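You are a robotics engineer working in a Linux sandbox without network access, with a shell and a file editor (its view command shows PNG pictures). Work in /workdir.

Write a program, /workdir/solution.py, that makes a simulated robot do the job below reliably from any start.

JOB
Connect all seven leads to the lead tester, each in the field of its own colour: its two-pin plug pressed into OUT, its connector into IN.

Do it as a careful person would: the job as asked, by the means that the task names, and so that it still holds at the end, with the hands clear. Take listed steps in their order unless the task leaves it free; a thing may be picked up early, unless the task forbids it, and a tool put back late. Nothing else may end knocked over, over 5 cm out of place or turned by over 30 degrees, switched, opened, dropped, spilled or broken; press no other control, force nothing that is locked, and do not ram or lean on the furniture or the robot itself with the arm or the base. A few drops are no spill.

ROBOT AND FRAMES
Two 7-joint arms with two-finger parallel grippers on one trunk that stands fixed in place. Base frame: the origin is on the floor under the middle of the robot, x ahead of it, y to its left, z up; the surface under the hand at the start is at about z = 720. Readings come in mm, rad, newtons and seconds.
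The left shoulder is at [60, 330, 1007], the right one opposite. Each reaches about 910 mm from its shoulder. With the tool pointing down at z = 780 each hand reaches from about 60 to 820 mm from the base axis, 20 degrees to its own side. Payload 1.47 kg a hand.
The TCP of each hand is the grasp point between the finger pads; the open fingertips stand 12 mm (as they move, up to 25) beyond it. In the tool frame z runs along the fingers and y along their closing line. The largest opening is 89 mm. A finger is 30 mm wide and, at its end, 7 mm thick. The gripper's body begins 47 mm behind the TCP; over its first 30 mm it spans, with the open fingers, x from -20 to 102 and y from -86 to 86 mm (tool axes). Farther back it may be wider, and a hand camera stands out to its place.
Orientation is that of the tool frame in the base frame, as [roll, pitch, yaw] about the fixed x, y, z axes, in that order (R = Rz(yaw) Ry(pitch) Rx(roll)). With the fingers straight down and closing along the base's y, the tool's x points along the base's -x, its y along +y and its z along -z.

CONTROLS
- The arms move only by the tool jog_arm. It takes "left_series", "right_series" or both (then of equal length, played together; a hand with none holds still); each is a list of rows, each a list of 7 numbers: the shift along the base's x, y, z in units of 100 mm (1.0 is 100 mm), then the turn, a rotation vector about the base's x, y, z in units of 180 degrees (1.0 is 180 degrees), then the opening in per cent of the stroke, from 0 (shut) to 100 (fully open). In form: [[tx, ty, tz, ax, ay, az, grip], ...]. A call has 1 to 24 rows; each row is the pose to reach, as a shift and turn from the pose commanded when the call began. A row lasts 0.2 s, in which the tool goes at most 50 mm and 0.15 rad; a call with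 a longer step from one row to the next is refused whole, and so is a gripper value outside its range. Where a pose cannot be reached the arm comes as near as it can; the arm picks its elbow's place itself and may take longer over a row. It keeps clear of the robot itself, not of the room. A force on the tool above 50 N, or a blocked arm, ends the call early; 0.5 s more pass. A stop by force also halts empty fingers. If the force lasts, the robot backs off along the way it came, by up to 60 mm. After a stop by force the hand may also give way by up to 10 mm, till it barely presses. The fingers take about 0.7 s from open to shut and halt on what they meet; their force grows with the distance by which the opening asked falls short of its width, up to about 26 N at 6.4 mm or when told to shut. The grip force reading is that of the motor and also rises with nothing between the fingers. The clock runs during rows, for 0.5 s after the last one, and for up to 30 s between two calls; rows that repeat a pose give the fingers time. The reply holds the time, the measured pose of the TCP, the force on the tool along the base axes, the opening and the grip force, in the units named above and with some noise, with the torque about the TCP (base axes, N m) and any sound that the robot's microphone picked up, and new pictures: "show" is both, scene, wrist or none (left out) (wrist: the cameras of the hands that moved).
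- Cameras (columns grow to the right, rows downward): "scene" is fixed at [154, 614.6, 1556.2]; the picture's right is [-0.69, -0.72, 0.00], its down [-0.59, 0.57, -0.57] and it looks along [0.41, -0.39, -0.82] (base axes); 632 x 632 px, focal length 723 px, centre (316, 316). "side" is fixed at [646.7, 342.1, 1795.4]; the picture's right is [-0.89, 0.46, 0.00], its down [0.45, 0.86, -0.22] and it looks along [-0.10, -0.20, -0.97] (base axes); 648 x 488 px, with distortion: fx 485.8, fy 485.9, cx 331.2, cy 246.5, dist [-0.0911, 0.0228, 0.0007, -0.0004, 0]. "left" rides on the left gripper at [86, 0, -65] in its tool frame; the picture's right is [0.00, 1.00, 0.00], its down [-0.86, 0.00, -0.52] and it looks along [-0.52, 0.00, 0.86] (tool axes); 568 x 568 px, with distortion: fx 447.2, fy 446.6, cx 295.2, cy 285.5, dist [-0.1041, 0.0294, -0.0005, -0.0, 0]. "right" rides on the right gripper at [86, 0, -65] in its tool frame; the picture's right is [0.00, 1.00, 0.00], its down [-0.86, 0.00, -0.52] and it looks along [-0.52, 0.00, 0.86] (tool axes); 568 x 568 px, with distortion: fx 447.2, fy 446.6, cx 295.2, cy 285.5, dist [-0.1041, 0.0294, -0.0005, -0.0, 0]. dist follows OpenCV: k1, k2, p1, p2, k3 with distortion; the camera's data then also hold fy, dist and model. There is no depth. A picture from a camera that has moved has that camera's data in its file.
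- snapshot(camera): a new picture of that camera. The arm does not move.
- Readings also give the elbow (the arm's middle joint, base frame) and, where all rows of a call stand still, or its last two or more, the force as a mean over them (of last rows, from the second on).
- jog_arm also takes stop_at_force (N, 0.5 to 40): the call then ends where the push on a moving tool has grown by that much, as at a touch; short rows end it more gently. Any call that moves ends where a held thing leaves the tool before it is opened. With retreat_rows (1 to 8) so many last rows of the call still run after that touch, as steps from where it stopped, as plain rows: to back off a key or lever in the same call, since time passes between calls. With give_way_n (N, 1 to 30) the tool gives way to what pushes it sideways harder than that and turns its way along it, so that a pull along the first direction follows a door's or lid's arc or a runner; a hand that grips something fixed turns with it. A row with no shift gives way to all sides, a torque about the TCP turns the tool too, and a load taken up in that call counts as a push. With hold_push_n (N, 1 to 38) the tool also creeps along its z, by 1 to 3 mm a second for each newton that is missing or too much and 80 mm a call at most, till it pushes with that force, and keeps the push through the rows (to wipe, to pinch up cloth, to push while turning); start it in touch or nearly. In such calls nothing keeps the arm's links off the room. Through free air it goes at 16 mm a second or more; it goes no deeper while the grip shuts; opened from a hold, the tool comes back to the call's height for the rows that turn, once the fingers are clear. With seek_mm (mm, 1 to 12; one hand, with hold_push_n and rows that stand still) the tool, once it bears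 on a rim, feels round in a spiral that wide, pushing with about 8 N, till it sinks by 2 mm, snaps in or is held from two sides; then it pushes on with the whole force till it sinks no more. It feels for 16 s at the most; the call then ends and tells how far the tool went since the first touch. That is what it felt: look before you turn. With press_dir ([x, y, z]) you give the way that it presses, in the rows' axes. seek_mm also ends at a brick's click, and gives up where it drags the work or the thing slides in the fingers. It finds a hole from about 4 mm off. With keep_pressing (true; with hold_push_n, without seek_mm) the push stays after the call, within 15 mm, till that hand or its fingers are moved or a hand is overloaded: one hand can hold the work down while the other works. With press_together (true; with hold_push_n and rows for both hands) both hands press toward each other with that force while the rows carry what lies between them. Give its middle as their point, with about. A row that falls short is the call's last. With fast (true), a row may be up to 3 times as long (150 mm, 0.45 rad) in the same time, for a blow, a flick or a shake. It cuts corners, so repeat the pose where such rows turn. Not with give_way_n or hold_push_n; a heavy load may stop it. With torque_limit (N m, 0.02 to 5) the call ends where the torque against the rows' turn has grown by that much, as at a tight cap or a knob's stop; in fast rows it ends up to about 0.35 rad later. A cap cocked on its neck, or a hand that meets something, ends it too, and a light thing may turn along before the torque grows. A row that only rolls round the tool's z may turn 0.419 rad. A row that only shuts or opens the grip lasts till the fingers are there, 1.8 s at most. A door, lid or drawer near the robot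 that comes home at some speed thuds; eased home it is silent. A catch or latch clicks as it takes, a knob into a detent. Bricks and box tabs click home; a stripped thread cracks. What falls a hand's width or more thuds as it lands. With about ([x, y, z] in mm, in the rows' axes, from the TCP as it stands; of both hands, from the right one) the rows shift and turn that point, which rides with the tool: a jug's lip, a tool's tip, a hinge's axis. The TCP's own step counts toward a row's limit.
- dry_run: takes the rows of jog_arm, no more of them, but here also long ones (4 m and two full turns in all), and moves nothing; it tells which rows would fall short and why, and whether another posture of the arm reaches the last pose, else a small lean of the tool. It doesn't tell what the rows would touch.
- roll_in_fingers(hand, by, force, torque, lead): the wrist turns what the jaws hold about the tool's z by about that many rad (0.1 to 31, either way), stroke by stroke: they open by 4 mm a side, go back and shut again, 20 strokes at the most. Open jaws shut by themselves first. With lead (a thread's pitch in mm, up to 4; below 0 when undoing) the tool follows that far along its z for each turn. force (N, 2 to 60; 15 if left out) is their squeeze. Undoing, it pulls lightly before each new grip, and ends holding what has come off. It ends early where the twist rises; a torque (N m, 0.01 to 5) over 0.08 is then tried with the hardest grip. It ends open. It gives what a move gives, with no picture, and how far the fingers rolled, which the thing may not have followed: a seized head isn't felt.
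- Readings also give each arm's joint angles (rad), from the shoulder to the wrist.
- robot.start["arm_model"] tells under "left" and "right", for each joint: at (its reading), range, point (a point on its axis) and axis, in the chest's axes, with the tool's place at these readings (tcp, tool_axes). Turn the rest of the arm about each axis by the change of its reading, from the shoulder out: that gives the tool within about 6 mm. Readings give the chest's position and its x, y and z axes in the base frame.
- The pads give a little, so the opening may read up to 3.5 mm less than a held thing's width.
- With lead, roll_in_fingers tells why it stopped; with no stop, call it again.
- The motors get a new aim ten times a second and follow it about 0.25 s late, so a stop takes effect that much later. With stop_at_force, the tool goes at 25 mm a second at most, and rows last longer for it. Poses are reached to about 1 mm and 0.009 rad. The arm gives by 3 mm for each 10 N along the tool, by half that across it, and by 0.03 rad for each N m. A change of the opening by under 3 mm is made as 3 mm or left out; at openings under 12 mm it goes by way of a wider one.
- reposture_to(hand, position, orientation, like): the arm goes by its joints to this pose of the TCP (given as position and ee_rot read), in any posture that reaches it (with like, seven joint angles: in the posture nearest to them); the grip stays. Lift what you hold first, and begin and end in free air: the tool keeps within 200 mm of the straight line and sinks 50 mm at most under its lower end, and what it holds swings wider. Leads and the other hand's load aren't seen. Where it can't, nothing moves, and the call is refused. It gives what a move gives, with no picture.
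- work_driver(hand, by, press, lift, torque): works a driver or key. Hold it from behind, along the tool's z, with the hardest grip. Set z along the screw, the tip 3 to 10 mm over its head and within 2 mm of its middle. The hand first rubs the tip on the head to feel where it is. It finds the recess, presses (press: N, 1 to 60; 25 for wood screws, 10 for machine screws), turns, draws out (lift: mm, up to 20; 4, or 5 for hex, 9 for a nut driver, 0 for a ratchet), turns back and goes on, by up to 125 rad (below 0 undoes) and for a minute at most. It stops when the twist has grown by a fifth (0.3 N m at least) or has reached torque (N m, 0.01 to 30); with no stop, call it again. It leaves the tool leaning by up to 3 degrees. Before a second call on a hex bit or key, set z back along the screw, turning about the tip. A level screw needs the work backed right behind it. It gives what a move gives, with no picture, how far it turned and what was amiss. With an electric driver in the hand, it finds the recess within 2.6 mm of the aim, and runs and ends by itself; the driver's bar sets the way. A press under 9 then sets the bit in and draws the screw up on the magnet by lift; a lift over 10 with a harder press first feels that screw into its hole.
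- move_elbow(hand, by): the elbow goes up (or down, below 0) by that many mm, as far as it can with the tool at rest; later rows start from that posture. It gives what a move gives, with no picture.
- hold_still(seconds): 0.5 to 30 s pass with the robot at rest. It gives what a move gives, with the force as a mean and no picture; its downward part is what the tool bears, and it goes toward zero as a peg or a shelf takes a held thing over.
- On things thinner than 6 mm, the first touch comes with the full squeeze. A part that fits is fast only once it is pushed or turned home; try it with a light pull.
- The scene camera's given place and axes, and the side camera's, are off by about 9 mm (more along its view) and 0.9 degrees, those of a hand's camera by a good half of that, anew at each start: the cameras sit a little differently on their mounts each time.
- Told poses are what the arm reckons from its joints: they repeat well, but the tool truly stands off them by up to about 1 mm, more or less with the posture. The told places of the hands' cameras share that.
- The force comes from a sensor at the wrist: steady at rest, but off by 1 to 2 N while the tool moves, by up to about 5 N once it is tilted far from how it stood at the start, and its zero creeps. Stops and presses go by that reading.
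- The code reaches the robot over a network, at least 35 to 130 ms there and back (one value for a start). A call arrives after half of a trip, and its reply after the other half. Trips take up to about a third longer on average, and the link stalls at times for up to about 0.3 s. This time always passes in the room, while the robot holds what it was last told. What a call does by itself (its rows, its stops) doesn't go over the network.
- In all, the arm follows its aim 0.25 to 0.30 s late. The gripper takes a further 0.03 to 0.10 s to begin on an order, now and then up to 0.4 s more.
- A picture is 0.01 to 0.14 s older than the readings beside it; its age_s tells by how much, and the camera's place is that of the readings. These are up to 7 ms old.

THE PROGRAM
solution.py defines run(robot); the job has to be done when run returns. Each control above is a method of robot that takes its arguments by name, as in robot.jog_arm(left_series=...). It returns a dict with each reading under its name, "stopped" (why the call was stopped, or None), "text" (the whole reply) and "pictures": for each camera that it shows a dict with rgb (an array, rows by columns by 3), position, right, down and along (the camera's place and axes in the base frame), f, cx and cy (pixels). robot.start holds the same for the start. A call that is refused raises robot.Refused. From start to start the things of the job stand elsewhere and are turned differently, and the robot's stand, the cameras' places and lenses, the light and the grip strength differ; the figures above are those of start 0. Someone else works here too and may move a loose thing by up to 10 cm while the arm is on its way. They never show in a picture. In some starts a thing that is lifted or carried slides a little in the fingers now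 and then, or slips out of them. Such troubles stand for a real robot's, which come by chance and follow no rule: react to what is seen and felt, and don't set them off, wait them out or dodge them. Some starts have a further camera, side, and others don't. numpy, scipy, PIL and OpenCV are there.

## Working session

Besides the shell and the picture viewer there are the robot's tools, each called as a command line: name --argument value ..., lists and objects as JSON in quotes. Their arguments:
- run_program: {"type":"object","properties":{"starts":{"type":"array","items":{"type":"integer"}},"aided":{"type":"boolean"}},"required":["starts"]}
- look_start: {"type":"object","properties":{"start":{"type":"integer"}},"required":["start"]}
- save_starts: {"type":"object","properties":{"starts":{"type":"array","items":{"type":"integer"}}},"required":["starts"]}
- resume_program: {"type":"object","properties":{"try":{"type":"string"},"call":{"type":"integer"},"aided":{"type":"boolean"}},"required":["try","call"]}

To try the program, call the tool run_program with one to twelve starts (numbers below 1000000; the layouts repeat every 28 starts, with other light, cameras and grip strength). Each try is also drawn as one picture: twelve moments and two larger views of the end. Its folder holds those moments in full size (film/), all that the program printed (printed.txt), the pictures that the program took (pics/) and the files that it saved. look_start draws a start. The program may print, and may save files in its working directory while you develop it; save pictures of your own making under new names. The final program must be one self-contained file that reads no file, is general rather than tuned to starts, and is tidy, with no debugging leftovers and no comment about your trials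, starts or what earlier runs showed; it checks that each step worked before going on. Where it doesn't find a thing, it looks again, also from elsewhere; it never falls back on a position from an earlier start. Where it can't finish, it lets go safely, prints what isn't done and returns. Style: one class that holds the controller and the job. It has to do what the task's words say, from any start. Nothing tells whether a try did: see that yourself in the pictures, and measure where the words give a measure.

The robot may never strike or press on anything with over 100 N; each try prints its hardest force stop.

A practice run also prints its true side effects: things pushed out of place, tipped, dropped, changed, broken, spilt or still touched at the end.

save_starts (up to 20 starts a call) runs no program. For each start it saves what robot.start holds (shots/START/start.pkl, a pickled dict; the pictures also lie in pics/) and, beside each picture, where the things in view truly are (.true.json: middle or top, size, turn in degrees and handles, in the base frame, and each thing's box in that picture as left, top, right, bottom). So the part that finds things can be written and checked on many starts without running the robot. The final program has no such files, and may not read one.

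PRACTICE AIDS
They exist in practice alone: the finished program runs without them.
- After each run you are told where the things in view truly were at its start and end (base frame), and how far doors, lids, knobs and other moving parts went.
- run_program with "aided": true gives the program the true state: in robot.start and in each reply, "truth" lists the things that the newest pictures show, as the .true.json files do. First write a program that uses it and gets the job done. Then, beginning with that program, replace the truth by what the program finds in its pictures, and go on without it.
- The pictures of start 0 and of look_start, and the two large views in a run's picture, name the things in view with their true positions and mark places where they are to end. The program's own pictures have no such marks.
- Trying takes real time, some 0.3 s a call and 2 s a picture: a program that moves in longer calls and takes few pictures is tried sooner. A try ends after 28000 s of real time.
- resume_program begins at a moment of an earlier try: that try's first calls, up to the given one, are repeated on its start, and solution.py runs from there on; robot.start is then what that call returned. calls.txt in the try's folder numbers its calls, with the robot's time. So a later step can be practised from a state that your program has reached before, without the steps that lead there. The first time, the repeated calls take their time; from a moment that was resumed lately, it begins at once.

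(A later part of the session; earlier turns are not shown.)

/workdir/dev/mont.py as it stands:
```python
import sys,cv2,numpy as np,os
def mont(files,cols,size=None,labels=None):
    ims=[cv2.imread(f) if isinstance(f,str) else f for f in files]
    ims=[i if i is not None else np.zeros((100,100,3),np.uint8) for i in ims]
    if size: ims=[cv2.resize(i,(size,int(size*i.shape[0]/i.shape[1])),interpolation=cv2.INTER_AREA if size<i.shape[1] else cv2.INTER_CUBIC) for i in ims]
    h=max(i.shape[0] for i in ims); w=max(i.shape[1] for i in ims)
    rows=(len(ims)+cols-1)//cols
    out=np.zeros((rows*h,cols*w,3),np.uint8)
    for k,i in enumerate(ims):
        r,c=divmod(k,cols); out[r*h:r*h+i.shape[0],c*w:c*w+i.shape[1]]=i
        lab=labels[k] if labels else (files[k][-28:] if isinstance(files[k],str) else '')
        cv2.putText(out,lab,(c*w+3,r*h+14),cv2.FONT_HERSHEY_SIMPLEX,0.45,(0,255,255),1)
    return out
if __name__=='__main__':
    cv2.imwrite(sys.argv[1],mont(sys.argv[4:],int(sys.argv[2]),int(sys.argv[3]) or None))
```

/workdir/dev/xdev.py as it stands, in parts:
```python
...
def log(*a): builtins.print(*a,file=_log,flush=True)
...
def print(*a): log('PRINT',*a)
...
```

run_program --starts '[105,107,114,116,118,119,120,121,122,123,124,128]' --aided true

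```text
start 105: the program ran to its end; ended at 1776 s after 821 calls; force stops 0; side effects: none; picture: runs/034_start105/film.png
truly, at the start (base frame, mm): black lead middle [721.0, -263.0, 723.0]; black lead plug middle [703.0, -153.0, 727.0], turned -4.0 degrees; black lead connector middle [755.0, -158.0, 727.0], turned -4.0 degrees; red lead middle [832.0, 440.0, 723.0]; red lead plug middle [801.0, 332.0, 727.0], turned 178.0 degrees; red lead connector middle [853.0, 332.0, 727.0], turned 178.0 degrees; white lead middle [560.0, -274.0, 723.0]; white lead plug middle [568.0, -163.0, 727.0], turned -17.0 degrees; white lead connector middle [617.0, -180.0, 727.0], turned -17.0 degrees; blue lead middle [511.0, 470.0, 723.0]; blue lead plug middle [521.0, 359.0, 727.0], turned -162.0 degrees; blue lead connector middle [569.0, 377.0, 727.0], turned -162.0 degrees; brown lead middle [776.0, 27.0, 723.0]; brown lead plug middle [798.0, 136.0, 727.0], turned -24.0 degrees; brown lead connector middle [844.0, 113.0, 727.0], turned -24.0 degrees; green lead middle [715.0, 477.0, 723.0]
truly, at the end (base frame, mm): black lead middle [719.0, -264.0, 723.0]; black lead plug middle [703.0, -153.0, 727.0], turned -4.0 degrees; black lead connector middle [755.0, -160.0, 727.0], turned -7.0 degrees; red lead middle [615.0, 193.0, 818.0]; red lead plug middle [673.0, 185.0, 785.0], turned 76.0 degrees; red lead connector middle [618.0, 199.0, 787.0], turned 75.0 degrees; white lead middle [647.0, 102.0, 862.0]; white lead plug middle [661.0, 139.0, 785.0], turned 76.0 degrees; white lead connector middle [606.0, 153.0, 787.0], turned 74.0 degrees; blue lead middle [613.0, 79.0, 814.0]; blue lead plug middle [649.0, 92.0, 785.0], turned 76.0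 degrees; blue lead connector middle [594.0, 106.0, 787.0], turned 75.0 degrees; brown lead middle [622.0, 14.0, 819.0]; brown lead plug middle [637.0, 46.0, 785.0], turned 76.0 degrees; brown lead connector middle [582.0, 60.0, 787.0], turned 75.0 degrees; green lead middle [574.0, -9.0, 809.0]

start 107: the program ran to its end; ended at 1222 s after 599 calls; force stops 1, the hardest at 50 N; side effects: none; picture: runs/034_start107/film.png
truly, at the start (base frame, mm): black lead middle [629.0, -274.0, 723.0]; black lead plug middle [604.0, -165.0, 727.0], turned 0.0 degrees; black lead connector middle [656.0, -167.0, 727.0], turned 0.0 degrees; red lead middle [806.0, 468.0, 723.0]; red lead plug middle [731.0, 385.0, 727.0], turned 152.0 degrees; red lead connector middle [778.0, 362.0, 727.0], turned 152.0 degrees; white lead middle [464.0, -285.0, 723.0]; white lead plug middle [488.0, -176.0, 727.0], turned -26.0 degrees; white lead connector middle [534.0, -200.0, 727.0], turned -26.0 degrees; blue lead middle [518.0, 466.0, 723.0]; blue lead plug middle [498.0, 356.0, 727.0], turned -177.0 degrees; blue lead connector middle [550.0, 361.0, 727.0], turned -177.0 degrees; brown lead middle [751.0, 59.0, 723.0]; brown lead plug middle [762.0, 170.0, 727.0], turned -19.0 degrees; brown lead connector middle [811.0, 151.0, 727.0], turned -19.0 degrees; green lead middle [658.0, 449.0, 723.0]
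truly, at the end (base frame, mm): black lead middle [562.0, 215.0, 871.0]; black lead plug middle [554.0, 235.0, 785.0], turned 102.0 degrees; black lead connector middle [499.0, 223.0, 787.0], turned 101.0 degrees; red lead middle [546.0, 206.0, 804.0]; red lead plug middle [564.0, 188.0, 785.0], turned 102.0 degrees; red lead connector middle [509.0, 176.0, 787.0], turned 102.0 degrees; white lead middle [580.0, 105.0, 863.0]; white lead plug middle [574.0, 141.0, 785.0], turned 102.0 degrees; white lead connector middle [519.0, 129.0, 787.0], turned 101.0 degrees; blue lead middle [544.0, 66.0, 810.0]; blue lead plug middle [584.0, 94.0, 785.0], turned 102.0 degrees; blue lead connector middle [530.0, 82.0, 787.0], turned 101.0 degrees; brown lead middle [596.0, 12.0, 821.0]; brown lead plug middle [594.0, 47.0, 786.0], turned 102.0 degrees; brown lead connector middle [540.0, 35.0, 787.0], turned 101.0 degrees; green lead middle [563.0, -28.0, 805.0]

start 114: the program ran to its end; ended at 1349 s after 666 calls; force stops 0; side effects: none; picture: runs/034_start114/film.png
truly, at the start (base frame, mm): black lead middle [632.0, -274.0, 724.0]; black lead plug middle [604.0, -165.0, 727.0], turned 0.0 degrees; black lead connector middle [659.0, -168.0, 728.0], turned 2.0 degrees; red lead middle [807.0, 397.0, 723.0]; red lead plug middle [766.0, 292.0, 727.0], turned 172.0 degrees; red lead connector middle [818.0, 287.0, 727.0], turned 172.0 degrees; white lead middle [551.0, -256.0, 723.0]; white lead plug middle [498.0, -157.0, 727.0], turned 15.0 degrees; white lead connector middle [549.0, -146.0, 727.0], turned 15.0 degrees; blue lead middle [556.0, 473.0, 723.0]; blue lead plug middle [496.0, 379.0, 727.0], turned 161.0 degrees; blue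 lead connector middle [546.0, 364.0, 727.0], turned 161.0 degrees; brown lead middle [789.0, 24.0, 723.0]; brown lead plug middle [745.0, 127.0, 727.0], turned 10.0 degrees; brown lead connector middle [797.0, 134.0, 727.0], turned 10.0 degrees; green lead middle [676.0, 407.0, 723.0]
truly, at the end (base frame, mm): black lead middle [507.0, 198.0, 803.0]; black lead plug middle [560.0, 231.0, 785.0], turned -91.0 degrees; black lead connector middle [504.0, 232.0, 787.0], turned -92.0 degrees; red lead middle [530.0, 153.0, 827.0]; red lead plug middle [559.0, 183.0, 785.0], turned 89.0 degrees; red lead connector middle [503.0, 184.0, 787.0], turned 88.0 degrees; white lead middle [529.0, 74.0, 842.0]; white lead plug middle [558.0, 135.0, 785.0], turned 89.0 degrees; white lead connector middle [502.0, 136.0, 787.0], turned 88.0 degrees; blue lead middle [511.0, 64.0, 813.0]; blue lead plug middle [557.0, 87.0, 785.0], turned 89.0 degrees; blue lead connector middle [501.0, 88.0, 788.0], turned 89.0 degrees; brown lead middle [559.0, 7.0, 818.0]; brown lead plug middle [556.0, 39.0, 785.0], turned 89.0 degrees; brown lead connector middle [500.0, 41.0, 787.0], turned 88.0 degrees; green lead middle [520.0, -13.0, 806.0]

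start 116: the program ran to its end; ended at 1246 s after 580 calls; force stops 0; side effects: none; picture: runs/034_start116/film.png
truly, at the start (base frame, mm): black lead middle [630.0, -374.0, 723.0]; black lead plug middle [604.0, -265.0, 727.0], turned 0.0 degrees; black lead connector middle [656.0, -267.0, 727.0], turned 0.0 degrees; red lead middle [767.0, 304.0, 723.0]; red lead plug middle [789.0, 194.0, 727.0], turned -155.0 degrees; red lead connector middle [835.0, 217.0, 727.0], turned -155.0 degrees; white lead middle [432.0, -352.0, 723.0]; white lead plug middle [393.0, -248.0, 727.0], turned 7.0 degrees; white lead connector middle [445.0, -243.0, 727.0], turned 7.0 degrees; blue lead middle [424.0, 304.0, 723.0]; blue lead plug middle [430.0, 192.0, 727.0], turned -164.0 degrees; blue lead connector middle [479.0, 209.0, 727.0], turned -164.0 degrees; brown lead middle [829.0, -133.0, 723.0]; brown lead plug middle [784.0, -30.0, 727.0], turned 10.0 degrees; brown lead connector middle [836.0, -23.0, 727.0], turned 10.0 degrees; green lead middle [550.0, 344.0, 723.0]
truly, at the end (base frame, mm): black lead middle [614.0, 113.0, 870.0]; black lead plug middle [612.0, 139.0, 785.0], turned 94.0 degrees; black lead connector middle [555.0, 135.0, 787.0], turned 93.0 degrees; red lead middle [563.0, 84.0, 803.0]; red lead plug middle [615.0, 91.0, 785.0], turned 94.0 degrees; red lead connector middle [559.0, 87.0, 787.0], turned 93.0 degrees; white lead middle [622.0, 3.0, 856.0]; white lead plug middle [618.0, 43.0, 785.0], turned 94.0 degrees; white lead connector middle [562.0, 39.0, 787.0], turned 93.0 degrees; blue lead middle [579.0, -30.0, 808.0]; blue lead plug middle [622.0, -5.0, 785.0], turned 94.0 degrees; blue lead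 connector middle [566.0, -9.0, 787.0], turned 94.0 degrees; brown lead middle [619.0, -88.0, 819.0]; brown lead plug middle [625.0, -53.0, 785.0], turned 94.0 degrees; brown lead connector middle [569.0, -57.0, 787.0], turned 94.0 degrees; green lead middle [587.0, -126.0, 805.0]

start 118: the program ran to its end; ended at 1060 s after 532 calls; force stops 0; side effects: none; picture: runs/034_start118/film.png
truly, at the start (base frame, mm): black lead middle [725.0, -159.0, 723.0]; black lead plug middle [701.0, -50.0, 727.0], turned -1.0 degrees; black lead connector middle [755.0, -54.0, 728.0], turned -1.0 degrees; red lead middle [796.0, 343.0, 723.0]; red lead plug middle [807.0, 231.0, 727.0], turned -161.0 degrees; red lead connector middle [855.0, 250.0, 727.0], turned -161.0 degrees; white lead middle [399.0, -165.0, 723.0]; white lead plug middle [401.0, -54.0, 727.0], turned -14.0 degrees; white lead connector middle [451.0, -68.0, 727.0], turned -14.0 degrees; blue lead middle [504.0, 373.0, 723.0]; blue lead plug middle [426.0, 293.0, 727.0], turned 149.0 degrees; blue lead connector middle [471.0, 268.0, 727.0], turned 149.0 degrees; brown lead middle [765.0, 43.0, 723.0]; brown lead plug middle [739.0, 152.0, 727.0], turned 0.0 degrees; brown lead connector middle [791.0, 149.0, 727.0], turned 0.0 degrees; green lead middle [712.0, 370.0, 723.0]
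truly, at the end (base frame, mm): black lead middle [604.0, 230.0, 866.0]; black lead plug middle [605.0, 262.0, 785.0], turned 88.0 degrees; black lead connector middle [549.0, 264.0, 788.0], turned 87.0 degrees; red lead middle [548.0, 212.0, 804.0]; red lead plug middle [603.0, 213.0, 785.0], turned 88.0 degrees; red lead connector middle [548.0, 216.0, 787.0], turned 87.0 degrees; white lead middle [593.0, 128.0, 863.0]; white lead plug middle [602.0, 166.0, 785.0], turned 88.0 degrees; white lead connector middle [546.0, 168.0, 787.0], turned 87.0 degrees; blue lead middle [549.0, 93.0, 811.0]; blue lead plug middle [600.0, 117.0, 785.0], turned 88.0 degrees; blue lead connector middle [544.0, 119.0, 787.0], turned 88.0 degrees; brown lead middle [584.0, 32.0, 826.0]; brown lead plug middle [598.0, 69.0, 785.0], turned 88.0 degrees; brown lead connector middle [542.0, 72.0, 787.0], turned 87.0 degrees; green lead middle [550.0, -18.0, 816.0]

start 119: the program ran to its end; ended at 1844 s after 956 calls; force stops 0; side effects: none; picture: runs/034_start119/film.png
truly, at the start (base frame, mm): black lead middle [698.0, -157.0, 726.0]; black lead plug middle [727.0, -51.0, 727.0], turned -25.0 degrees; black lead connector middle [773.0, -75.0, 727.0], turned -25.0 degrees; red lead middle [698.0, 436.0, 723.0]; red lead plug middle [736.0, 330.0, 727.0], turned -147.0 degrees; red lead connector middle [778.0, 360.0, 727.0], turned -147.0 degrees; white lead middle [442.0, -250.0, 723.0]; white lead plug middle [413.0, -142.0, 727.0], turned 2.0 degrees; white lead connector middle [465.0, -142.0, 727.0], turned 2.0 degrees; blue lead middle [399.0, 446.0, 723.0]; blue lead plug middle [382.0, 336.0, 727.0], turned -175.0 degrees; blue lead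 connector middle [434.0, 342.0, 727.0], turned -175.0 degrees; brown lead middle [763.0, 109.0, 723.0]; brown lead plug middle [748.0, 220.0, 727.0], turned -5.0 degrees; brown lead connector middle [799.0, 213.0, 727.0], turned -5.0 degrees; green lead middle [507.0, 430.0, 723.0]
truly, at the end (base frame, mm): black lead middle [602.0, 172.0, 858.0]; black lead plug middle [600.0, 215.0, 785.0], turned 94.0 degrees; black lead connector middle [544.0, 212.0, 787.0], turned 92.0 degrees; red lead middle [607.0, 136.0, 816.0]; red lead plug middle [603.0, 167.0, 785.0], turned 94.0 degrees; red lead connector middle [547.0, 164.0, 787.0], turned 93.0 degrees; white lead middle [611.0, 94.0, 869.0]; white lead plug middle [606.0, 119.0, 786.0], turned 94.0 degrees; white lead connector middle [550.0, 116.0, 787.0], turned 93.0 degrees; blue lead middle [579.0, 38.0, 814.0]; blue lead plug middle [609.0, 71.0, 785.0], turned 94.0 degrees; blue lead connector middle [553.0, 68.0, 787.0], turned 92.0 degrees; brown lead middle [609.0, -12.0, 821.0]; brown lead plug middle [612.0, 23.0, 785.0], turned 94.0 degrees; brown lead connector middle [556.0, 20.0, 787.0], turned 92.0 degrees; green lead middle [569.0, -44.0, 805.0]

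start 120: the program ran to its end; ended at 1150 s after 567 calls; force stops 0; side effects: none; picture: runs/034_start120/film.png
truly, at the start (base frame, mm): black lead middle [704.0, -223.0, 724.0]; black lead plug middle [676.0, -122.0, 727.0], turned 11.0 degrees; black lead connector middle [727.0, -114.0, 727.0], turned 11.0 degrees; red lead middle [729.0, 424.0, 723.0]; red lead plug middle [736.0, 312.0, 727.0], turned -163.0 degrees; red lead connector middle [785.0, 329.0, 727.0], turned -163.0 degrees; white lead middle [542.0, -320.0, 723.0]; white lead plug middle [494.0, -218.0, 727.0], turned 12.0 degrees; white lead connector middle [545.0, -209.0, 727.0], turned 12.0 degrees; blue lead middle [409.0, 352.0, 723.0]; blue lead plug middle [392.0, 242.0, 727.0], turned -176.0 degrees; blue lead connector middle [443.0, 248.0, 727.0], turned -176.0 degrees; brown lead middle [750.0, 29.0, 723.0]; brown lead plug middle [683.0, 118.0, 727.0], turned 24.0 degrees; brown lead connector middle [731.0, 138.0, 727.0], turned 24.0 degrees; green lead middle [628.0, 408.0, 723.0]
truly, at the end (base frame, mm): black lead middle [511.0, 186.0, 808.0]; black lead plug middle [570.0, 185.0, 785.0], turned 89.0 degrees; black lead connector middle [513.0, 186.0, 787.0], turned 89.0 degrees; red lead middle [538.0, 88.0, 837.0]; red lead plug middle [569.0, 137.0, 785.0], turned 89.0 degrees; red lead connector middle [512.0, 138.0, 787.0], turned 89.0 degrees; white lead middle [565.0, 48.0, 855.0]; white lead plug middle [568.0, 90.0, 785.0], turned 89.0 degrees; white lead connector middle [512.0, 90.0, 787.0], turned 89.0 degrees; blue lead middle [536.0, 20.0, 815.0]; blue lead plug middle [568.0, 41.0, 785.0], turned 89.0 degrees; blue lead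 connector middle [512.0, 42.0, 787.0], turned 88.0 degrees; brown lead middle [561.0, -41.0, 821.0]; brown lead plug middle [567.0, -6.0, 786.0], turned 89.0 degrees; brown lead connector middle [511.0, -6.0, 787.0], turned 88.0 degrees; green lead middle [520.0, -71.0, 806.0]

start 121: the program ran to its end; ended at 1403 s after 675 calls; force stops 0; side effects: none; picture: runs/034_start121/film.png
truly, at the start (base frame, mm): black lead middle [640.0, -243.0, 723.0]; black lead plug middle [605.0, -137.0, 727.0], turned 5.0 degrees; black lead connector middle [657.0, -134.0, 727.0], turned 5.0 degrees; red lead middle [714.0, 464.0, 723.0]; red lead plug middle [719.0, 351.0, 727.0], turned -163.0 degrees; red lead connector middle [769.0, 369.0, 727.0], turned -163.0 degrees; white lead middle [448.0, -248.0, 723.0]; white lead plug middle [452.0, -136.0, 727.0], turned -15.0 degrees; white lead connector middle [502.0, -152.0, 727.0], turned -15.0 degrees; blue lead middle [382.0, 339.0, 723.0]; blue lead plug middle [379.0, 227.0, 727.0], turned -168.0 degrees; blue lead connector middle [430.0, 240.0, 727.0], turned -168.0 degrees; brown lead middle [771.0, 0.0, 723.0]; brown lead plug middle [726.0, 103.0, 727.0], turned 11.0 degrees; brown lead connector middle [777.0, 110.0, 727.0], turned 11.0 degrees; green lead middle [638.0, 488.0, 723.0]
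truly, at the end (base frame, mm): black lead middle [523.0, 268.0, 794.0]; black lead plug middle [578.0, 260.0, 785.0], turned 99.0 degrees; black lead connector middle [523.0, 251.0, 787.0], turned 99.0 degrees; red lead middle [543.0, 189.0, 825.0]; red lead plug middle [585.0, 212.0, 785.0], turned 99.0 degrees; red lead connector middle [530.0, 203.0, 787.0], turned 99.0 degrees; white lead middle [601.0, 129.0, 857.0]; white lead plug middle [593.0, 165.0, 785.0], turned 99.0 degrees; white lead connector middle [537.0, 157.0, 787.0], turned 97.0 degrees; blue lead middle [563.0, 93.0, 813.0]; blue lead plug middle [600.0, 117.0, 785.0], turned 99.0 degrees; blue lead connector middle [544.0, 108.0, 789.0], turned 99.0 degrees; brown lead middle [603.0, 35.0, 822.0]; brown lead plug middle [607.0, 70.0, 785.0], turned 99.0 degrees; brown lead connector middle [551.0, 62.0, 787.0], turned 98.0 degrees; green lead middle [625.0, -4.0, 810.0]

start 122: the program ran to its end; ended at 2185 s after 963 calls; force stops 0; side effects: none; picture: runs/034_start122/film.png
truly, at the start (base frame, mm): black lead middle [630.0, -324.0, 723.0]; black lead plug middle [604.0, -215.0, 727.0], turned 0.0 degrees; black lead connector middle [656.0, -217.0, 727.0], turned 0.0 degrees; red lead middle [814.0, 372.0, 723.0]; red lead plug middle [746.0, 283.0, 727.0], turned 157.0 degrees; red lead connector middle [794.0, 264.0, 727.0], turned 157.0 degrees; white lead middle [547.0, -281.0, 723.0]; white lead plug middle [471.0, -200.0, 727.0], turned 30.0 degrees; white lead connector middle [517.0, -175.0, 727.0], turned 30.0 degrees; blue lead middle [548.0, 446.0, 723.0]; blue lead plug middle [494.0, 348.0, 727.0], turned 165.0 degrees; blue lead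 connector middle [545.0, 336.0, 727.0], turned 165.0 degrees; brown lead middle [813.0, 10.0, 723.0]; brown lead plug middle [741.0, 95.0, 727.0], turned 27.0 degrees; brown lead connector middle [788.0, 117.0, 727.0], turned 27.0 degrees; green lead middle [668.0, 439.0, 723.0]
truly, at the end (base frame, mm): black lead middle [543.0, 178.0, 810.0]; black lead plug middle [578.0, 210.0, 785.0], turned 96.0 degrees; black lead connector middle [522.0, 205.0, 787.0], turned 96.0 degrees; red lead middle [601.0, 146.0, 839.0]; red lead plug middle [583.0, 162.0, 785.0], turned 96.0 degrees; red lead connector middle [527.0, 156.0, 788.0], turned 96.0 degrees; white lead middle [583.0, 60.0, 850.0]; white lead plug middle [588.0, 115.0, 785.0], turned 96.0 degrees; white lead connector middle [532.0, 109.0, 787.0], turned 95.0 degrees; blue lead middle [597.0, 32.0, 814.0]; blue lead plug middle [593.0, 67.0, 785.0], turned 96.0 degrees; blue lead connector middle [537.0, 61.0, 787.0], turned 95.0 degrees; brown lead middle [596.0, -17.0, 821.0]; brown lead plug middle [598.0, 19.0, 785.0], turned 96.0 degrees; brown lead connector middle [542.0, 14.0, 787.0], turned 96.0 degrees; green lead middle [562.0, -50.0, 812.0]

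start 123: the program ran to its end; ended at 1092 s after 553 calls; force stops 0; side effects: none; picture: runs/034_start123/film.png
truly, at the start (base frame, mm): black lead middle [629.0, -314.0, 723.0]; black lead plug middle [601.0, -206.0, 727.0], turned 1.0 degrees; black lead connector middle [653.0, -207.0, 727.0], turned 1.0 degrees; red lead middle [725.0, 428.0, 723.0]; red lead plug middle [726.0, 316.0, 727.0], turned -166.0 degrees; red lead connector middle [776.0, 331.0, 727.0], turned -166.0 degrees; white lead middle [397.0, -313.0, 723.0]; white lead plug middle [412.0, -203.0, 727.0], turned -21.0 degrees; white lead connector middle [460.0, -223.0, 727.0], turned -21.0 degrees; blue lead middle [453.0, 430.0, 723.0]; blue lead plug middle [431.0, 320.0, 727.0], turned -178.0 degrees; blue lead connector middle [483.0, 324.0, 727.0], turned -178.0 degrees; brown lead middle [704.0, -28.0, 723.0]; brown lead plug middle [708.0, 84.0, 727.0], turned -15.0 degrees; brown lead connector middle [758.0, 68.0, 727.0], turned -15.0 degrees; green lead middle [699.0, 308.0, 723.0]
truly, at the end (base frame, mm): black lead middle [546.0, 168.0, 871.0]; black lead plug middle [541.0, 190.0, 785.0], turned 97.0 degrees; black lead connector middle [486.0, 183.0, 787.0], turned 96.0 degrees; red lead middle [503.0, 114.0, 818.0]; red lead plug middle [547.0, 143.0, 785.0], turned 97.0 degrees; red lead connector middle [492.0, 135.0, 787.0], turned 97.0 degrees; white lead middle [568.0, 67.0, 855.0]; white lead plug middle [554.0, 95.0, 785.0], turned 97.0 degrees; white lead connector middle [498.0, 88.0, 787.0], turned 96.0 degrees; blue lead middle [509.0, 22.0, 807.0]; blue lead plug middle [560.0, 48.0, 785.0], turned 97.0 degrees; blue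 lead connector middle [504.0, 40.0, 788.0], turned 97.0 degrees; brown lead middle [558.0, -36.0, 816.0]; brown lead plug middle [566.0, 0.0, 785.0], turned 97.0 degrees; brown lead connector middle [510.0, -7.0, 787.0], turned 97.0 degrees; green lead middle [527.0, -56.0, 803.0]

start 124: the program ran to its end; ended at 1120 s after 554 calls; force stops 0; side effects: none; picture: runs/034_start124/film.png
truly, at the start (base frame, mm): black lead middle [626.0, -298.0, 724.0]; black lead plug middle [611.0, -189.0, 728.0], turned -5.0 degrees; black lead connector middle [654.0, -192.0, 727.0], turned -2.0 degrees; red lead middle [796.0, 430.0, 723.0]; red lead plug middle [729.0, 339.0, 727.0], turned 157.0 degrees; red lead connector middle [778.0, 321.0, 727.0], turned 157.0 degrees; white lead middle [577.0, -303.0, 724.0]; white lead plug middle [500.0, -223.0, 727.0], turned 30.0 degrees; white lead connector middle [545.0, -196.0, 727.0], turned 30.0 degrees; blue lead middle [560.0, 462.0, 723.0]; blue lead plug middle [473.0, 391.0, 727.0], turned 142.0 degrees; blue lead connector middle [516.0, 361.0, 727.0], turned 142.0 degrees; brown lead middle [706.0, 113.0, 723.0]; brown lead plug middle [748.0, 216.0, 727.0], turned -35.0 degrees; brown lead connector middle [789.0, 185.0, 727.0], turned -35.0 degrees; green lead middle [666.0, 491.0, 723.0]
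truly, at the end (base frame, mm): black lead middle [516.0, 198.0, 826.0]; black lead plug middle [574.0, 222.0, 785.0], turned -79.0 degrees; black lead connector middle [519.0, 212.0, 788.0], turned -78.0 degrees; red lead middle [553.0, 148.0, 815.0]; red lead plug middle [583.0, 176.0, 785.0], turned 101.0 degrees; red lead connector middle [528.0, 165.0, 787.0], turned 101.0 degrees; white lead middle [601.0, 85.0, 847.0]; white lead plug middle [593.0, 128.0, 785.0], turned 101.0 degrees; white lead connector middle [538.0, 117.0, 787.0], turned 101.0 degrees; blue lead middle [562.0, 53.0, 812.0]; blue lead plug middle [602.0, 81.0, 785.0], turned 101.0 degrees; blue lead connector middle [547.0, 71.0, 787.0], turned 101.0 degrees; brown lead middle [611.0, -1.0, 821.0]; brown lead plug middle [611.0, 34.0, 785.0], turned 101.0 degrees; brown lead connector middle [556.0, 24.0, 787.0], turned 101.0 degrees; green lead middle [584.0, -44.0, 810.0]

start 128: the program ran to its end; ended at 1322 s after 638 calls; force stops 0; side effects: none; picture: runs/034_start128/film.png
truly, at the start (base frame, mm): black lead middle [628.0, -281.0, 723.0]; black lead plug middle [606.0, -171.0, 727.0], turned -2.0 degrees; black lead connector middle [658.0, -175.0, 727.0], turned -2.0 degrees; red lead middle [873.0, 314.0, 723.0]; red lead plug middle [825.0, 212.0, 727.0], turned 169.0 degrees; red lead connector middle [877.0, 204.0, 727.0], turned 169.0 degrees; white lead middle [376.0, -264.0, 723.0]; white lead plug middle [400.0, -155.0, 727.0], turned -25.0 degrees; white lead connector middle [446.0, -179.0, 727.0], turned -25.0 degrees; blue lead middle [524.0, 445.0, 723.0]; blue lead plug middle [484.0, 340.0, 727.0], turned 172.0 degrees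; blue lead connector middle [536.0, 335.0, 727.0], turned 172.0 degrees; brown lead middle [708.0, -9.0, 723.0]; brown lead plug middle [731.0, 98.0, 727.0], turned -21.0 degrees; brown lead connector middle [778.0, 78.0, 727.0], turned -21.0 degrees; green lead middle [709.0, 442.0, 723.0]
truly, at the end (base frame, mm): black lead middle [541.0, 203.0, 871.0]; black lead plug middle [531.0, 214.0, 785.0], turned 106.0 degrees; black lead connector middle [477.0, 198.0, 787.0], turned 105.0 degrees; red lead middle [476.0, 172.0, 802.0]; red lead plug middle [545.0, 167.0, 785.0], turned -74.0 degrees; red lead connector middle [491.0, 151.0, 788.0], turned 106.0 degrees; white lead middle [572.0, 99.0, 868.0]; white lead plug middle [558.0, 121.0, 785.0], turned 106.0 degrees; white lead connector middle [504.0, 105.0, 787.0], turned 106.0 degrees; blue lead middle [536.0, 42.0, 809.0]; blue lead plug middle [572.0, 75.0, 785.0], turned 106.0 degrees; blue lead connector middle [518.0, 60.0, 787.0], turned 106.0 degrees; brown lead middle [589.0, -6.0, 824.0]; brown lead plug middle [585.0, 29.0, 785.0], turned 106.0 degrees; brown lead connector middle [531.0, 14.0, 787.0], turned 105.0 degrees; green lead middle [559.0, -45.0, 811.0]
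```

```bash
cd /workdir; cp -r src src_v034; W=1500 python dev/sum.py 034; grep -h "no alarm" runs/034_*/log.txt | head -1
```

```text
034_start105 sim 1776 real 1701 821 calls  | grey@38 Rp~ Lp ^+ <nosnap 115> plough <nosnap 129> shift [132:the fingers have not got it] loc PULL <153 pop> ^p+ <nosnap 223> plough <nosnap 237> shift+ | green@245 Lp ^p++ | brown@313 Lp~ Lp ^++ | blue@394 Lp ^p++ | white@466 Rc ^++ | red@526 Lp~ Lp ^++ | black@608 Rp~ [611:it is not where it was] loc Rp~ [621:it is not where it was] AFRESH loc Rp~ [631:it is not where it was] AFRESH loc Rp~ [641:it is not where it was] AFRESH loc Rp~ [651:it is not where it was] AFRESH loc Rp~ [661:it is not where it was] AFRESH INSPECT loc Rp~ [684:it is not where it was] loc Rp~ [694:it is not where it was] AFRESH loc Rp~ [704:it is not where it was] AFRESH loc Rp~ [714:it is not where it was] AFRESH loc Rp~ [724:it is not where it was] AFRESH loc Rp~ [734:it is not where it was] AFRESH INSPECT loc Rp~ [757:it is not where it was] loc Rp~ [767:it is not where it was] AFRESH loc Rp~ [777:it is not where it was] AFRESH loc Rp~ [787:it is not where it was] AFRESH loc Rp~ [797:it is not where it was] AFRESH loc Rp~ [807:it is not where it was] AFRESH INSPECT END [('black', 'plug'), ('black', 'connector')] 

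034_start107 sim 1222 real 1263 599 calls  | grey@36 Rc ^++ | green@113 Lp ^p++ | brown@190 Lp~ Lp ^++ | blue@265 Lp ^p++ | white@332 Rc ^++ | red@406 Lp~ Lp~ Rp ^++ | black@512 Rc ^++ INSPECT END [] 

034_start114 sim 1349 real 1493 666 calls  | grey@40 Rc <48 thud> ^++ | green@108 Lp ^p+ <nosnap 174> plough <nosnap 188> plough+ | brown@205 Lp~ Lp ^ <nosnap 269> plough++ | blue@297 Lp ^p++ | white@375 Rc ^++ | red@442 Lp~ Lp ^++ | black@529 Rc [532:it is not where it was] loc Rc ^pp++ INSPECT END [] 

034_start116 sim 1246 real 1247 580 calls  | grey@39 Rp~ Lp ^++ | green@121 Lp ^p++ | brown@198 Rp~ Lp ^ <nosnap 265> plough++ | blue@299 Lp ^p++ | white@372 Rc ^++ | red@430 Lp ^p++ | black@502 Rc ^++ INSPECT END [] 

034_start118 sim 1060 real 1132 532 calls  | grey@39 Rc ^++ | green@101 Lc~ Rc ^++ | brown@186 Lp~ Lp ^++ | blue@262 Lp ^p++ | white@333 Rc ^++ | red@389 Lp ^p++ | black@455 Rc ^++ INSPECT END [] 

034_start119 sim 1844 real 1969 956 calls  | grey@37 Rc ^++ | green@104 Lp ^p++ | brown@171 Lp~ Lp ^++ | blue@247 Lp ^p++ | white@314 loc [346:it is not in sight] loc Rc~k [362:it is not where it was] AFRESH loc [385:it is not in sight] AFRESH loc Rc~k [395:it is not where it was] AFRESH loc [418:it is not in sight] AFRESH loc [445:it is not in sight] AFRESH | red@445 Lp ^p <nosnap 501> plough <nosnap 515> plough <nosnap 528> plough <nosnap 539> [541:it does not go in] downL ^++ | black@620 Rc [627:it does not lie as it seemed to] Rc [631:row 1 (right hand): the force on the tool changed by as much] AFRESH loc Rc ^++ INSPECT | white@730 loc [753:it is not in sight] loc [775:it is not in sight] AFRESH loc Rc~ [787:it is not where it was] AFRESH loc [815:it is not in sight] AFRESH loc Rc ^ <nosnap 892> plough <nosnap 906> shift plough++ INSPECT END [] 

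034_start120 sim 1150 real 1207 567 calls  | grey@38 Rc ^++ | green@103 Lp ^p++ | brown@170 Lp~ Lp ^++ | blue@251 Lp ^p++ | white@318 Rc ^++ | red@380 Lc~k Rc ^p++ | black@482 Rp [489:it does not lie as it seemed to] Rp ^++ INSPECT END [] 

034_start121 sim 1403 real 1541 675 calls  | grey@39 Rp~ Lp ^++ | green@120 Lp ^p <nosnap 180> plough <nosnap 194> plough <nosnap 207> plough <nosnap 218> [220:it does not go in] downL ^++ | brown@295 Lp~ Lp ^++ | blue@372 Lp ^p++ | white@440 Rc ^++ | red@506 Lp ^p++ | black@579 Rp ^p++ INSPECT END [] 

034_start122 sim 2185 real 2507 963 calls  | grey@37 Rc ^++ | green@104 Lp ^p++ | brown@170 Lp~ Lp ^++ | blue@242 Lp ^p <nosnap 299> plough <nosnap 313> plough <nosnap 326> plough <nosnap 337> [339:it does not go in] downL ^++ | white@402 Rc ^++ | red@463 Lp~ Lp ^ <nosnap 530> plough <nosnap 544> plough <nosnap 557> plough <nosnap 568> [570:it does not go in] downL ^ <nosnap 623> plough <nosnap 637> plough <nosnap 650> plough <nosnap 661> [663:it does not go in] downL <669 thud> ^+ <nosnap 729> plough <nosnap 743> plough+ | black@760 Rc ^+ <nosnap 820> plough <nosnap 834> plough <nosnap 847> plough <nosnap 858> shift [861:the fingers have not got it] <864 thud> loc PULL <881 pop> ^p++ INSPECT END [] 

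034_start123 sim 1092 real 1159 553 calls  | grey@38 Rp~ Lp ^++ | green@125 Lp ^++ | brown@188 Lp~ Lp ^++ | blue@265 Lp ^p++ | white@340 Rc ^++ | red@396 Lp ^p++ | black@474 Rc ^++ INSPECT END [] 

034_start124 sim 1120 real 1196 554 calls  | grey@36 Rc ^++ | green@102 Lp ^p++ | brown@174 Lp ^++ | blue@236 Lp ^p++ | white@307 Rc ^++ | red@365 Lp~ Lp ^++ | black@453 Rc [456:it is not where it was] loc Rp~ Lp ^++ INSPECT END [] 

034_start128 sim 1322 real 1436 638 calls  | grey@40 Lp~ Lp ^++ | green@119 Lp ^p++ | brown@188 Lp~ Lp ^++ | blue@260 Lp ^p++ | white@332 Rc ^ <nosnap 378> plough++ | red@406 Lp~ [414:the fingers have not got it] loc Lp~ Lp downL Lp ^p [511:row 10 (right hand): the force on the tool changed by as muc]++ | black@531 Rc ^+ <nosnap 594> plough <nosnap 608> plough+ INSPECT END [] 
```

```bash
cd /workdir; W=260 python dev/sg.py 034 105 608 632; echo; grep -n "stops so far" runs/034_start107/log.txt | head -1 | cut -c1-600; grep -n "stops so far" runs/032_start61/log.txt | head -1 | cut -c1-600; cat dev/ev.py; cat dev/vm.py
```

```text
 608r(573,213,850)
>let_go
>aim plan(right plug~ pick [702.1 -157.7 745.8] x=[8 100 0] z=[0 0 -100] grip [-3. 0. 18.3] x=[100 0 0] z=[0 0 -100] w=28.0 cost=2.5) 610r(702,-158,816) 611LOOKr P[703,-153,727] y-4 t90 C[755,-160,727] y-7 t90;
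>locate black 612r(666,-97,1028) 613LOOKr 614r(622,-294,1019) 615LOOKr
fits 2 () pfit(like=0.76 score=1944 [703. -153.4 727.5] x=[7 100 0] z=[0 0 100]) pfit(like=0.75 score=1957 [703. -153.4 727.5] x=[6 100 0] z=[0 0 100])
>look_closely black [703. -153.4 727.5] 616r(687,-119,919) 617LOOKr 618r(660,-268,881) 619LOOKr
fits 2 () pfit(like=0.80 score=1871 [702.9 -154. 727.5] x=[7 100 0] z=[0 0 100]) pfit(like=0.79 score=1855 [702.9 -154. 727.5] x=[7 100 0] z=[0 0 100])
fits 2 () cfit(like=0.72 score=1440 [754.3 -160.9 727.] x=[13 99 0] z=[0 0 100]) cfit(like=0.72 score=1444 [754.3 -160.8 727.] x=[13 99 0] z=[0 0 100])
>aim plan(right plug~ pick [702.7 -157. 745.8] x=[7 100 0] z=[0 0 -100] grip [-3. 0. 18.3] x=[100 0 0] z=[0 0 -100] w=28.0 cost=2.5) 620r(703,-156,818) 621LOOKr
>let_go
>locate black 622r(666,-98,1026) 623LOOKr 624r(624,-290,1019) 625LOOKr
fits 2 () pfit(like=0.76 score=1955 [702.9 -154. 727.5] x=[7 100 0] z=[0 0 100]) pfit(like=0.76 score=1969 [702.9 -154. 727.5] x=[7 100 0] z=[0 0 100])
>look_closely black [702.9 -154. 727.5] 626r(688,-122,920) 627LOOKr 628r(659,-268,880) 629LOOKr
fits 2 () pfit(like=0.80 score=1869 [702.8 -154.1 727.5] x=[7 100 0] z=[0 0 100]) pfit(like=0.80 score=1853 [702.8 -154.2 727.5] x=[7 100 0] z=[0 0 100])
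fits 2 () cfit(like=0.71 score=1429 [754.3 -161. 727.] x=[14 99 0] z=[0 0 100]) cfit(like=0.71 score=1444 [754.3 -161. 727.] x=[14 99 0] z=[0 0 100])
>aim plan(right plug~ pick [702.6 -157.1 745.8] x=[7 100 0] z=[0 0 -100] grip [-3. 0. 18.3] x=[100 0 0] z=[0 0 -100] w=28.0 cost=2.5) 630r(703,-157,816) 631LOOKr
>let_go
>locate black 632r(667,-98,1028)

302:    #251 jog l n=2 t=514 real=7.6/577 p=[575.6, 42.4, 804.3] F=[1.4, -0.2, 0.8] gap=28.0 q=[0.672, 0.473, -0.112, 2.03, -1.112, 0.414, -1.356] the left tool went since the first touch: [0.1, -0.4, -18.9] heard: snap stops so far: 1, the hardest at 50 N stopped in row 2 (left hand): the force on the tool passed its limit at 50 N (the readings are from after the stop); the commanded pose is now the measured one
174:    #136 jog l n=2 t=315 real=10.3/492 p=[534.0, -55.9, 804.1] F=[0.8, -1.4, 3.2] gap=27.9 q=[0.677, 0.504, -0.03, 2.011, -1.119, 0.202, -1.693] the left tool went since the first touch: [0.4, 3.0, -17.1] heard: snap stops so far: 1, the hardest at 50 N stopped in row 2 (left hand): the force on the tool passed its limit at 50 N (the readings are from after the stop); the commanded pose is now the measured one
# ev.py colour TRY:START n n ... -> picture and evidence
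import re,sys,glob,pickle,os
exec(''.join(open(f).read() for f in sorted(glob.glob('/workdir/src/[a-h]*.py'))))
sys.path.insert(0,'/workdir/dev'); from mont import mont
def load(d,n):
    f,=glob.glob(f'/workdir/runs/{d}/v{n:03d}_[lr].pkl'); v=pickle.load(open(f,'rb'))
    mounted(v,inverse(v['told'])@v['pose']); return classify(v,v['tester'],v['white'])
if __name__=='__main__':
    ims=[];names=[]
    for a in sys.argv[1:]:
        if a in FIELDS: c=a; continue
        if ':' in a: d=a.replace(':','_start'); continue
        v=load(d,int(a)); s=sight(v,c,absent=FIELDS)
        ims+=[v['rgb'][...,::-1].copy(),np.dstack([127+127*s['maps'][...,0]]*2+[127+127*s['maps'].max(-1)]).astype(np.uint8)]; names+=[d[-2:]+':'+a,c]
    cv2.imwrite('/workdir/view/a.png',mont(ims,4,400,names))
import sys; sys.path.insert(0,'/workdir/dev')
import pickle,glob,os,cv2,numpy as np
from mont import mont
cols,size=int(sys.argv[1]),int(sys.argv[2]); fs=[];names=[]
for a in sys.argv[3:]:
    if ':' in a: t,s=a.split(':'); d=f'/workdir/runs/{t}_start{s}'; allf=sorted(glob.glob(d+'/v*.pkl'),key=lambda f:int(os.path.basename(f)[1:].split('_')[0])); num=[int(os.path.basename(f)[1:].split('_')[0]) for f in allf]; continue
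    if '-' in a: lo,hi=map(int,a.split('-')); sel=[f for f,n in zip(allf,num) if lo<=n<=hi]
    else: sel=[[f for f,n in zip(allf,num) if n<=int(a)][-1]]
    fs+=sel; names+=[s+':'+os.path.basename(f)[1:-4] for f in sel]
def im(f):
    a=pickle.load(open(f,'rb'))['rgb']; return (255*(a/255.)**0.8).astype(np.uint8)[...,::-1].copy()
cv2.imwrite('/workdir/view/a.png',mont([im(f) for f in fs],cols,size,names))
```

```bash
cd /workdir; python dev/ev.py black 034:105 611 617 619 621
```

```text
(no output)
```

View /workdir/view/a.png

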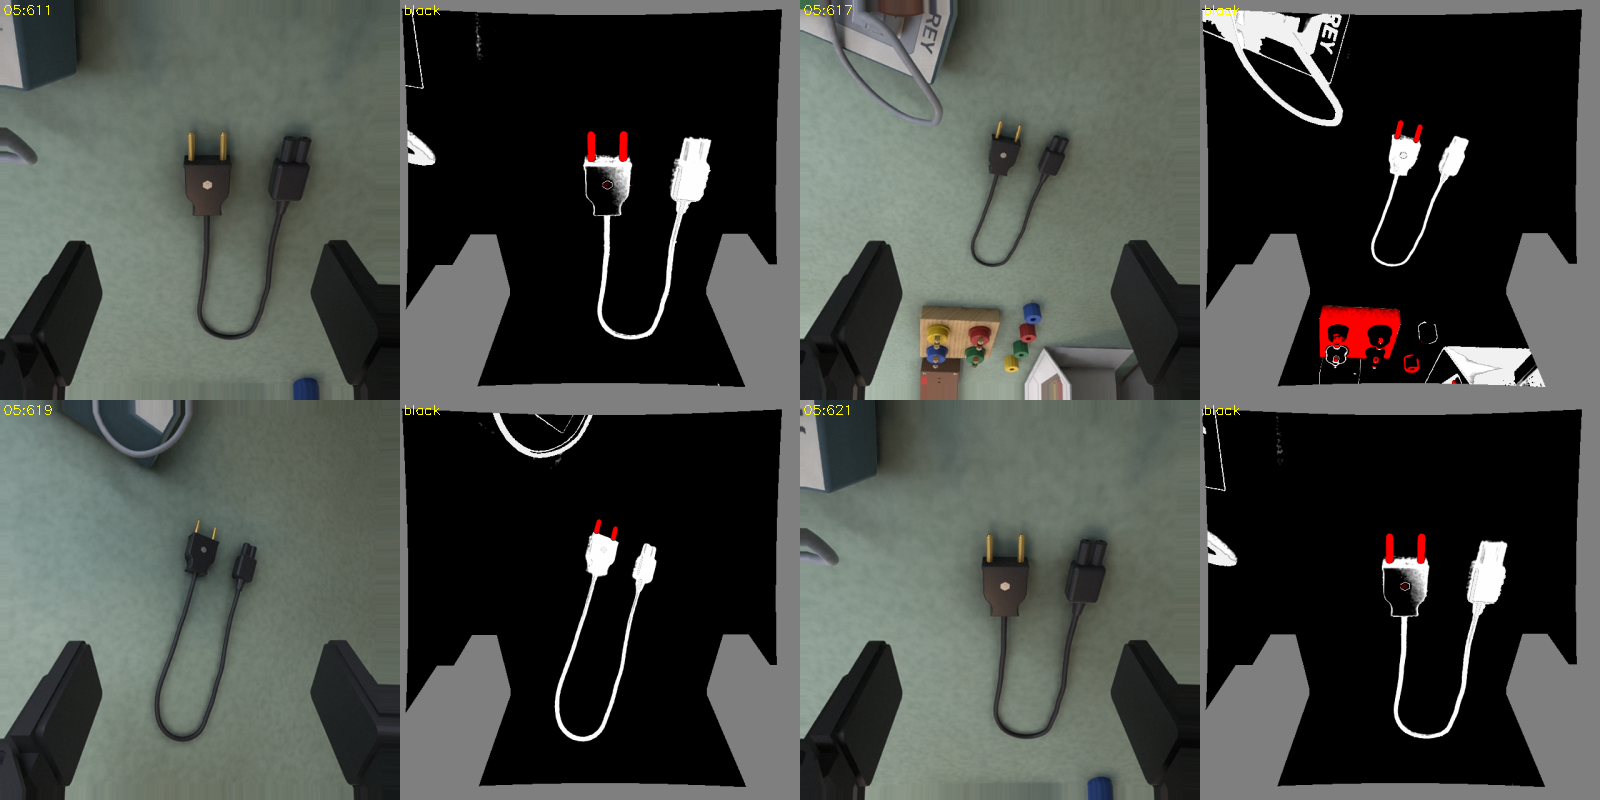

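```bash
cd /workdir; W=230 python dev/sg.py 034 119 314 398 | cut -c1-700; python - <<'EOF'
import re
for l in open('/workdir/runs/034_start119/log.txt'):
    m=re.match(r'\s+#(\d+) look',l)
    if m and 314<=int(m[1])<=365: print(m[1],end=' ')
EOF
```

```text
 314r(457,65,980)
>let_go
>locate white 316r(418,158,1031) 317LOOKr P[413,-142,727] y2 t90 C[465,-142,727] y2 t90; 318r(430,-43,1031) 319LOOKr
fits 2 () cfit(like=0.17 score=135 [439.5 -113.9 820.2] x=[-22 27 94] z=[-95 18 -27])
>look_closely white [439.5 -113.9 820.2] 320r(448,-40,1003) 321LOOKr 322r(448,-222,981) 323LOOKr
fits 2 () 324r(447,-223,1038) 325repr(203,-417,1120) 326l(379,301,1060) 327LOOKl 328l(520,290,1059) 329LOOKl 330l(520,100,1060) 331LOOKl 332l(369,101,1059) 333LOOKl 334repl(203,418,1122) 335r(380,-301,1060) 336LOOKr 337r(520,-289,1060) 338LOOKr 339r(520,-20,1059) 340LOOKr 341r(370,-21,1060) 342LOOKr
fits 8 () cfit(like=0.19 score=779 [463.4 -142.8 730.8] x=[-8 99 14] z=[99 9 -5])
>look_closely white [463.4 -142.8 730.8] 343r(463,-92,920) 344LOOKr 345r(456,-265,884) 346LOOKr
fits 2 () cfit(like=0.23 score=472 [465. -143.5 727.] x=[-3 100 0] z=[0 0 100]) cfit(like=0.22 score=466 [465. -143.6 727.] x=[-3 100 0] z=[0 0 100])
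>locate white 347r(418,142,1031) 348LOOKr 349r(428,-55,1030) 350LOOKr
fits 2 () cfit(like=0.25 score=314 [460.4 -127.6 743.1] x=[30 -47 -83] z=[78 -38 49]) cfit(like=0.25 score=316 [460.3 -127.6 743.1] x=[30 -46 -84] z=[78 -39 49])
>look_closely white [460.4 -127.6 743.1] 351r(466,-66,928) 352LOOKr 353r(462,-244,901) 354LOOKr
fits 2 () cfit(like=0.62 score=1183 [465. -143.4 727.] x=[-3 100 0] z=[0 0 100]) cfit(like=0.62 score=1172 [465. -143.4 727.] x=[-3 100 0] z=[0 0 100])
fits 2 ()
>look_closely white [437.5 -122.3 827.4] 355r(440,-22,995) 356LOOKr 357r(440,-238,986) 358LOOKr
fits 2 ()
>aim plan(right connector~ pick [466.5 -189.4 746.5] x=[-3 100 0] z=[0 0 -100] grip [-46. 0. 19.5] x=[100 0 0] z=[0 0 -100] w=3.0 cost=7.2) 359r(440,-238,1038) 360repr(466,-190,1012) 361r(466,-190,818) 362LOOKr
>let_go
>locate white 363r(403,-102,1025) 364LOOKr 365r(421,-302,1016) 366LOOKr
fits 2 () 367r(421,-302,1028) 368repr(202,-417,1121) 369l(378,301,1060) 370LOOKl 371l(520,289,1061) 372LOOKl 373l(520,100,1060) 374LOOKl 375l(371,100,1059) 376LOOKl 377repl(202,418,1122) 378r(379,-301,1060) 379LOOKr 380r(521,-289,1061) 381LOOKr 382r(520,-20,1059) 383LOOKr 384r(370,-20,1060) 385LOOKr
fits 8 ()
>let_go
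>locate white 386r(448,-70,1032) 387LOOKr 388r(462,-269,1028) 389LOOKr
fits 2 () cfit(like=0.30 score=464 [462.2 -132.9 745.] x=[20 31 -93] z=[85 42 32]) cfit(like=0.30 score=466 [462.2 -133. 745.] x=[20 30 -93] z=[84 44 32])
>look_closely white [462.2 -132.9 745.] 390r(465,-77,933) 391LOOKr 392r(458,-254,900) 393LOOKr
fits 2 () cfit(like=0.53 score=1020 [464.9 -143.3 727.] x=[-3 100 0] z=[0 0 100]) cfit(like=0.53 score=1010 [464.9 -143.3 727.] x=[-3 100 0] z=[0 0 100])
fits 2 ()
>aim plan(right connector~ pick [466.2 -189.3 746.5] x=[-3 100 0] z=[0 0 -100] grip [-46. 0. 19.5] x=[100 0 0] z=[0 0 -100] w=3.0 cost=7.2) 394r(466,-189,816) 395LOOKr
>let_go
>locate white 396r(401,-104,1026) 397LOOKr 398r(420,-300,1016)
317 319 321 323 327 329 331 333 336 338 340 342 344 346 348 350 352 354 356 358 362 364 
```

```bash
cd /workdir; python dev/ev.py white 034:119 319 340 344 346 354 362
```

```text
(no output)
```

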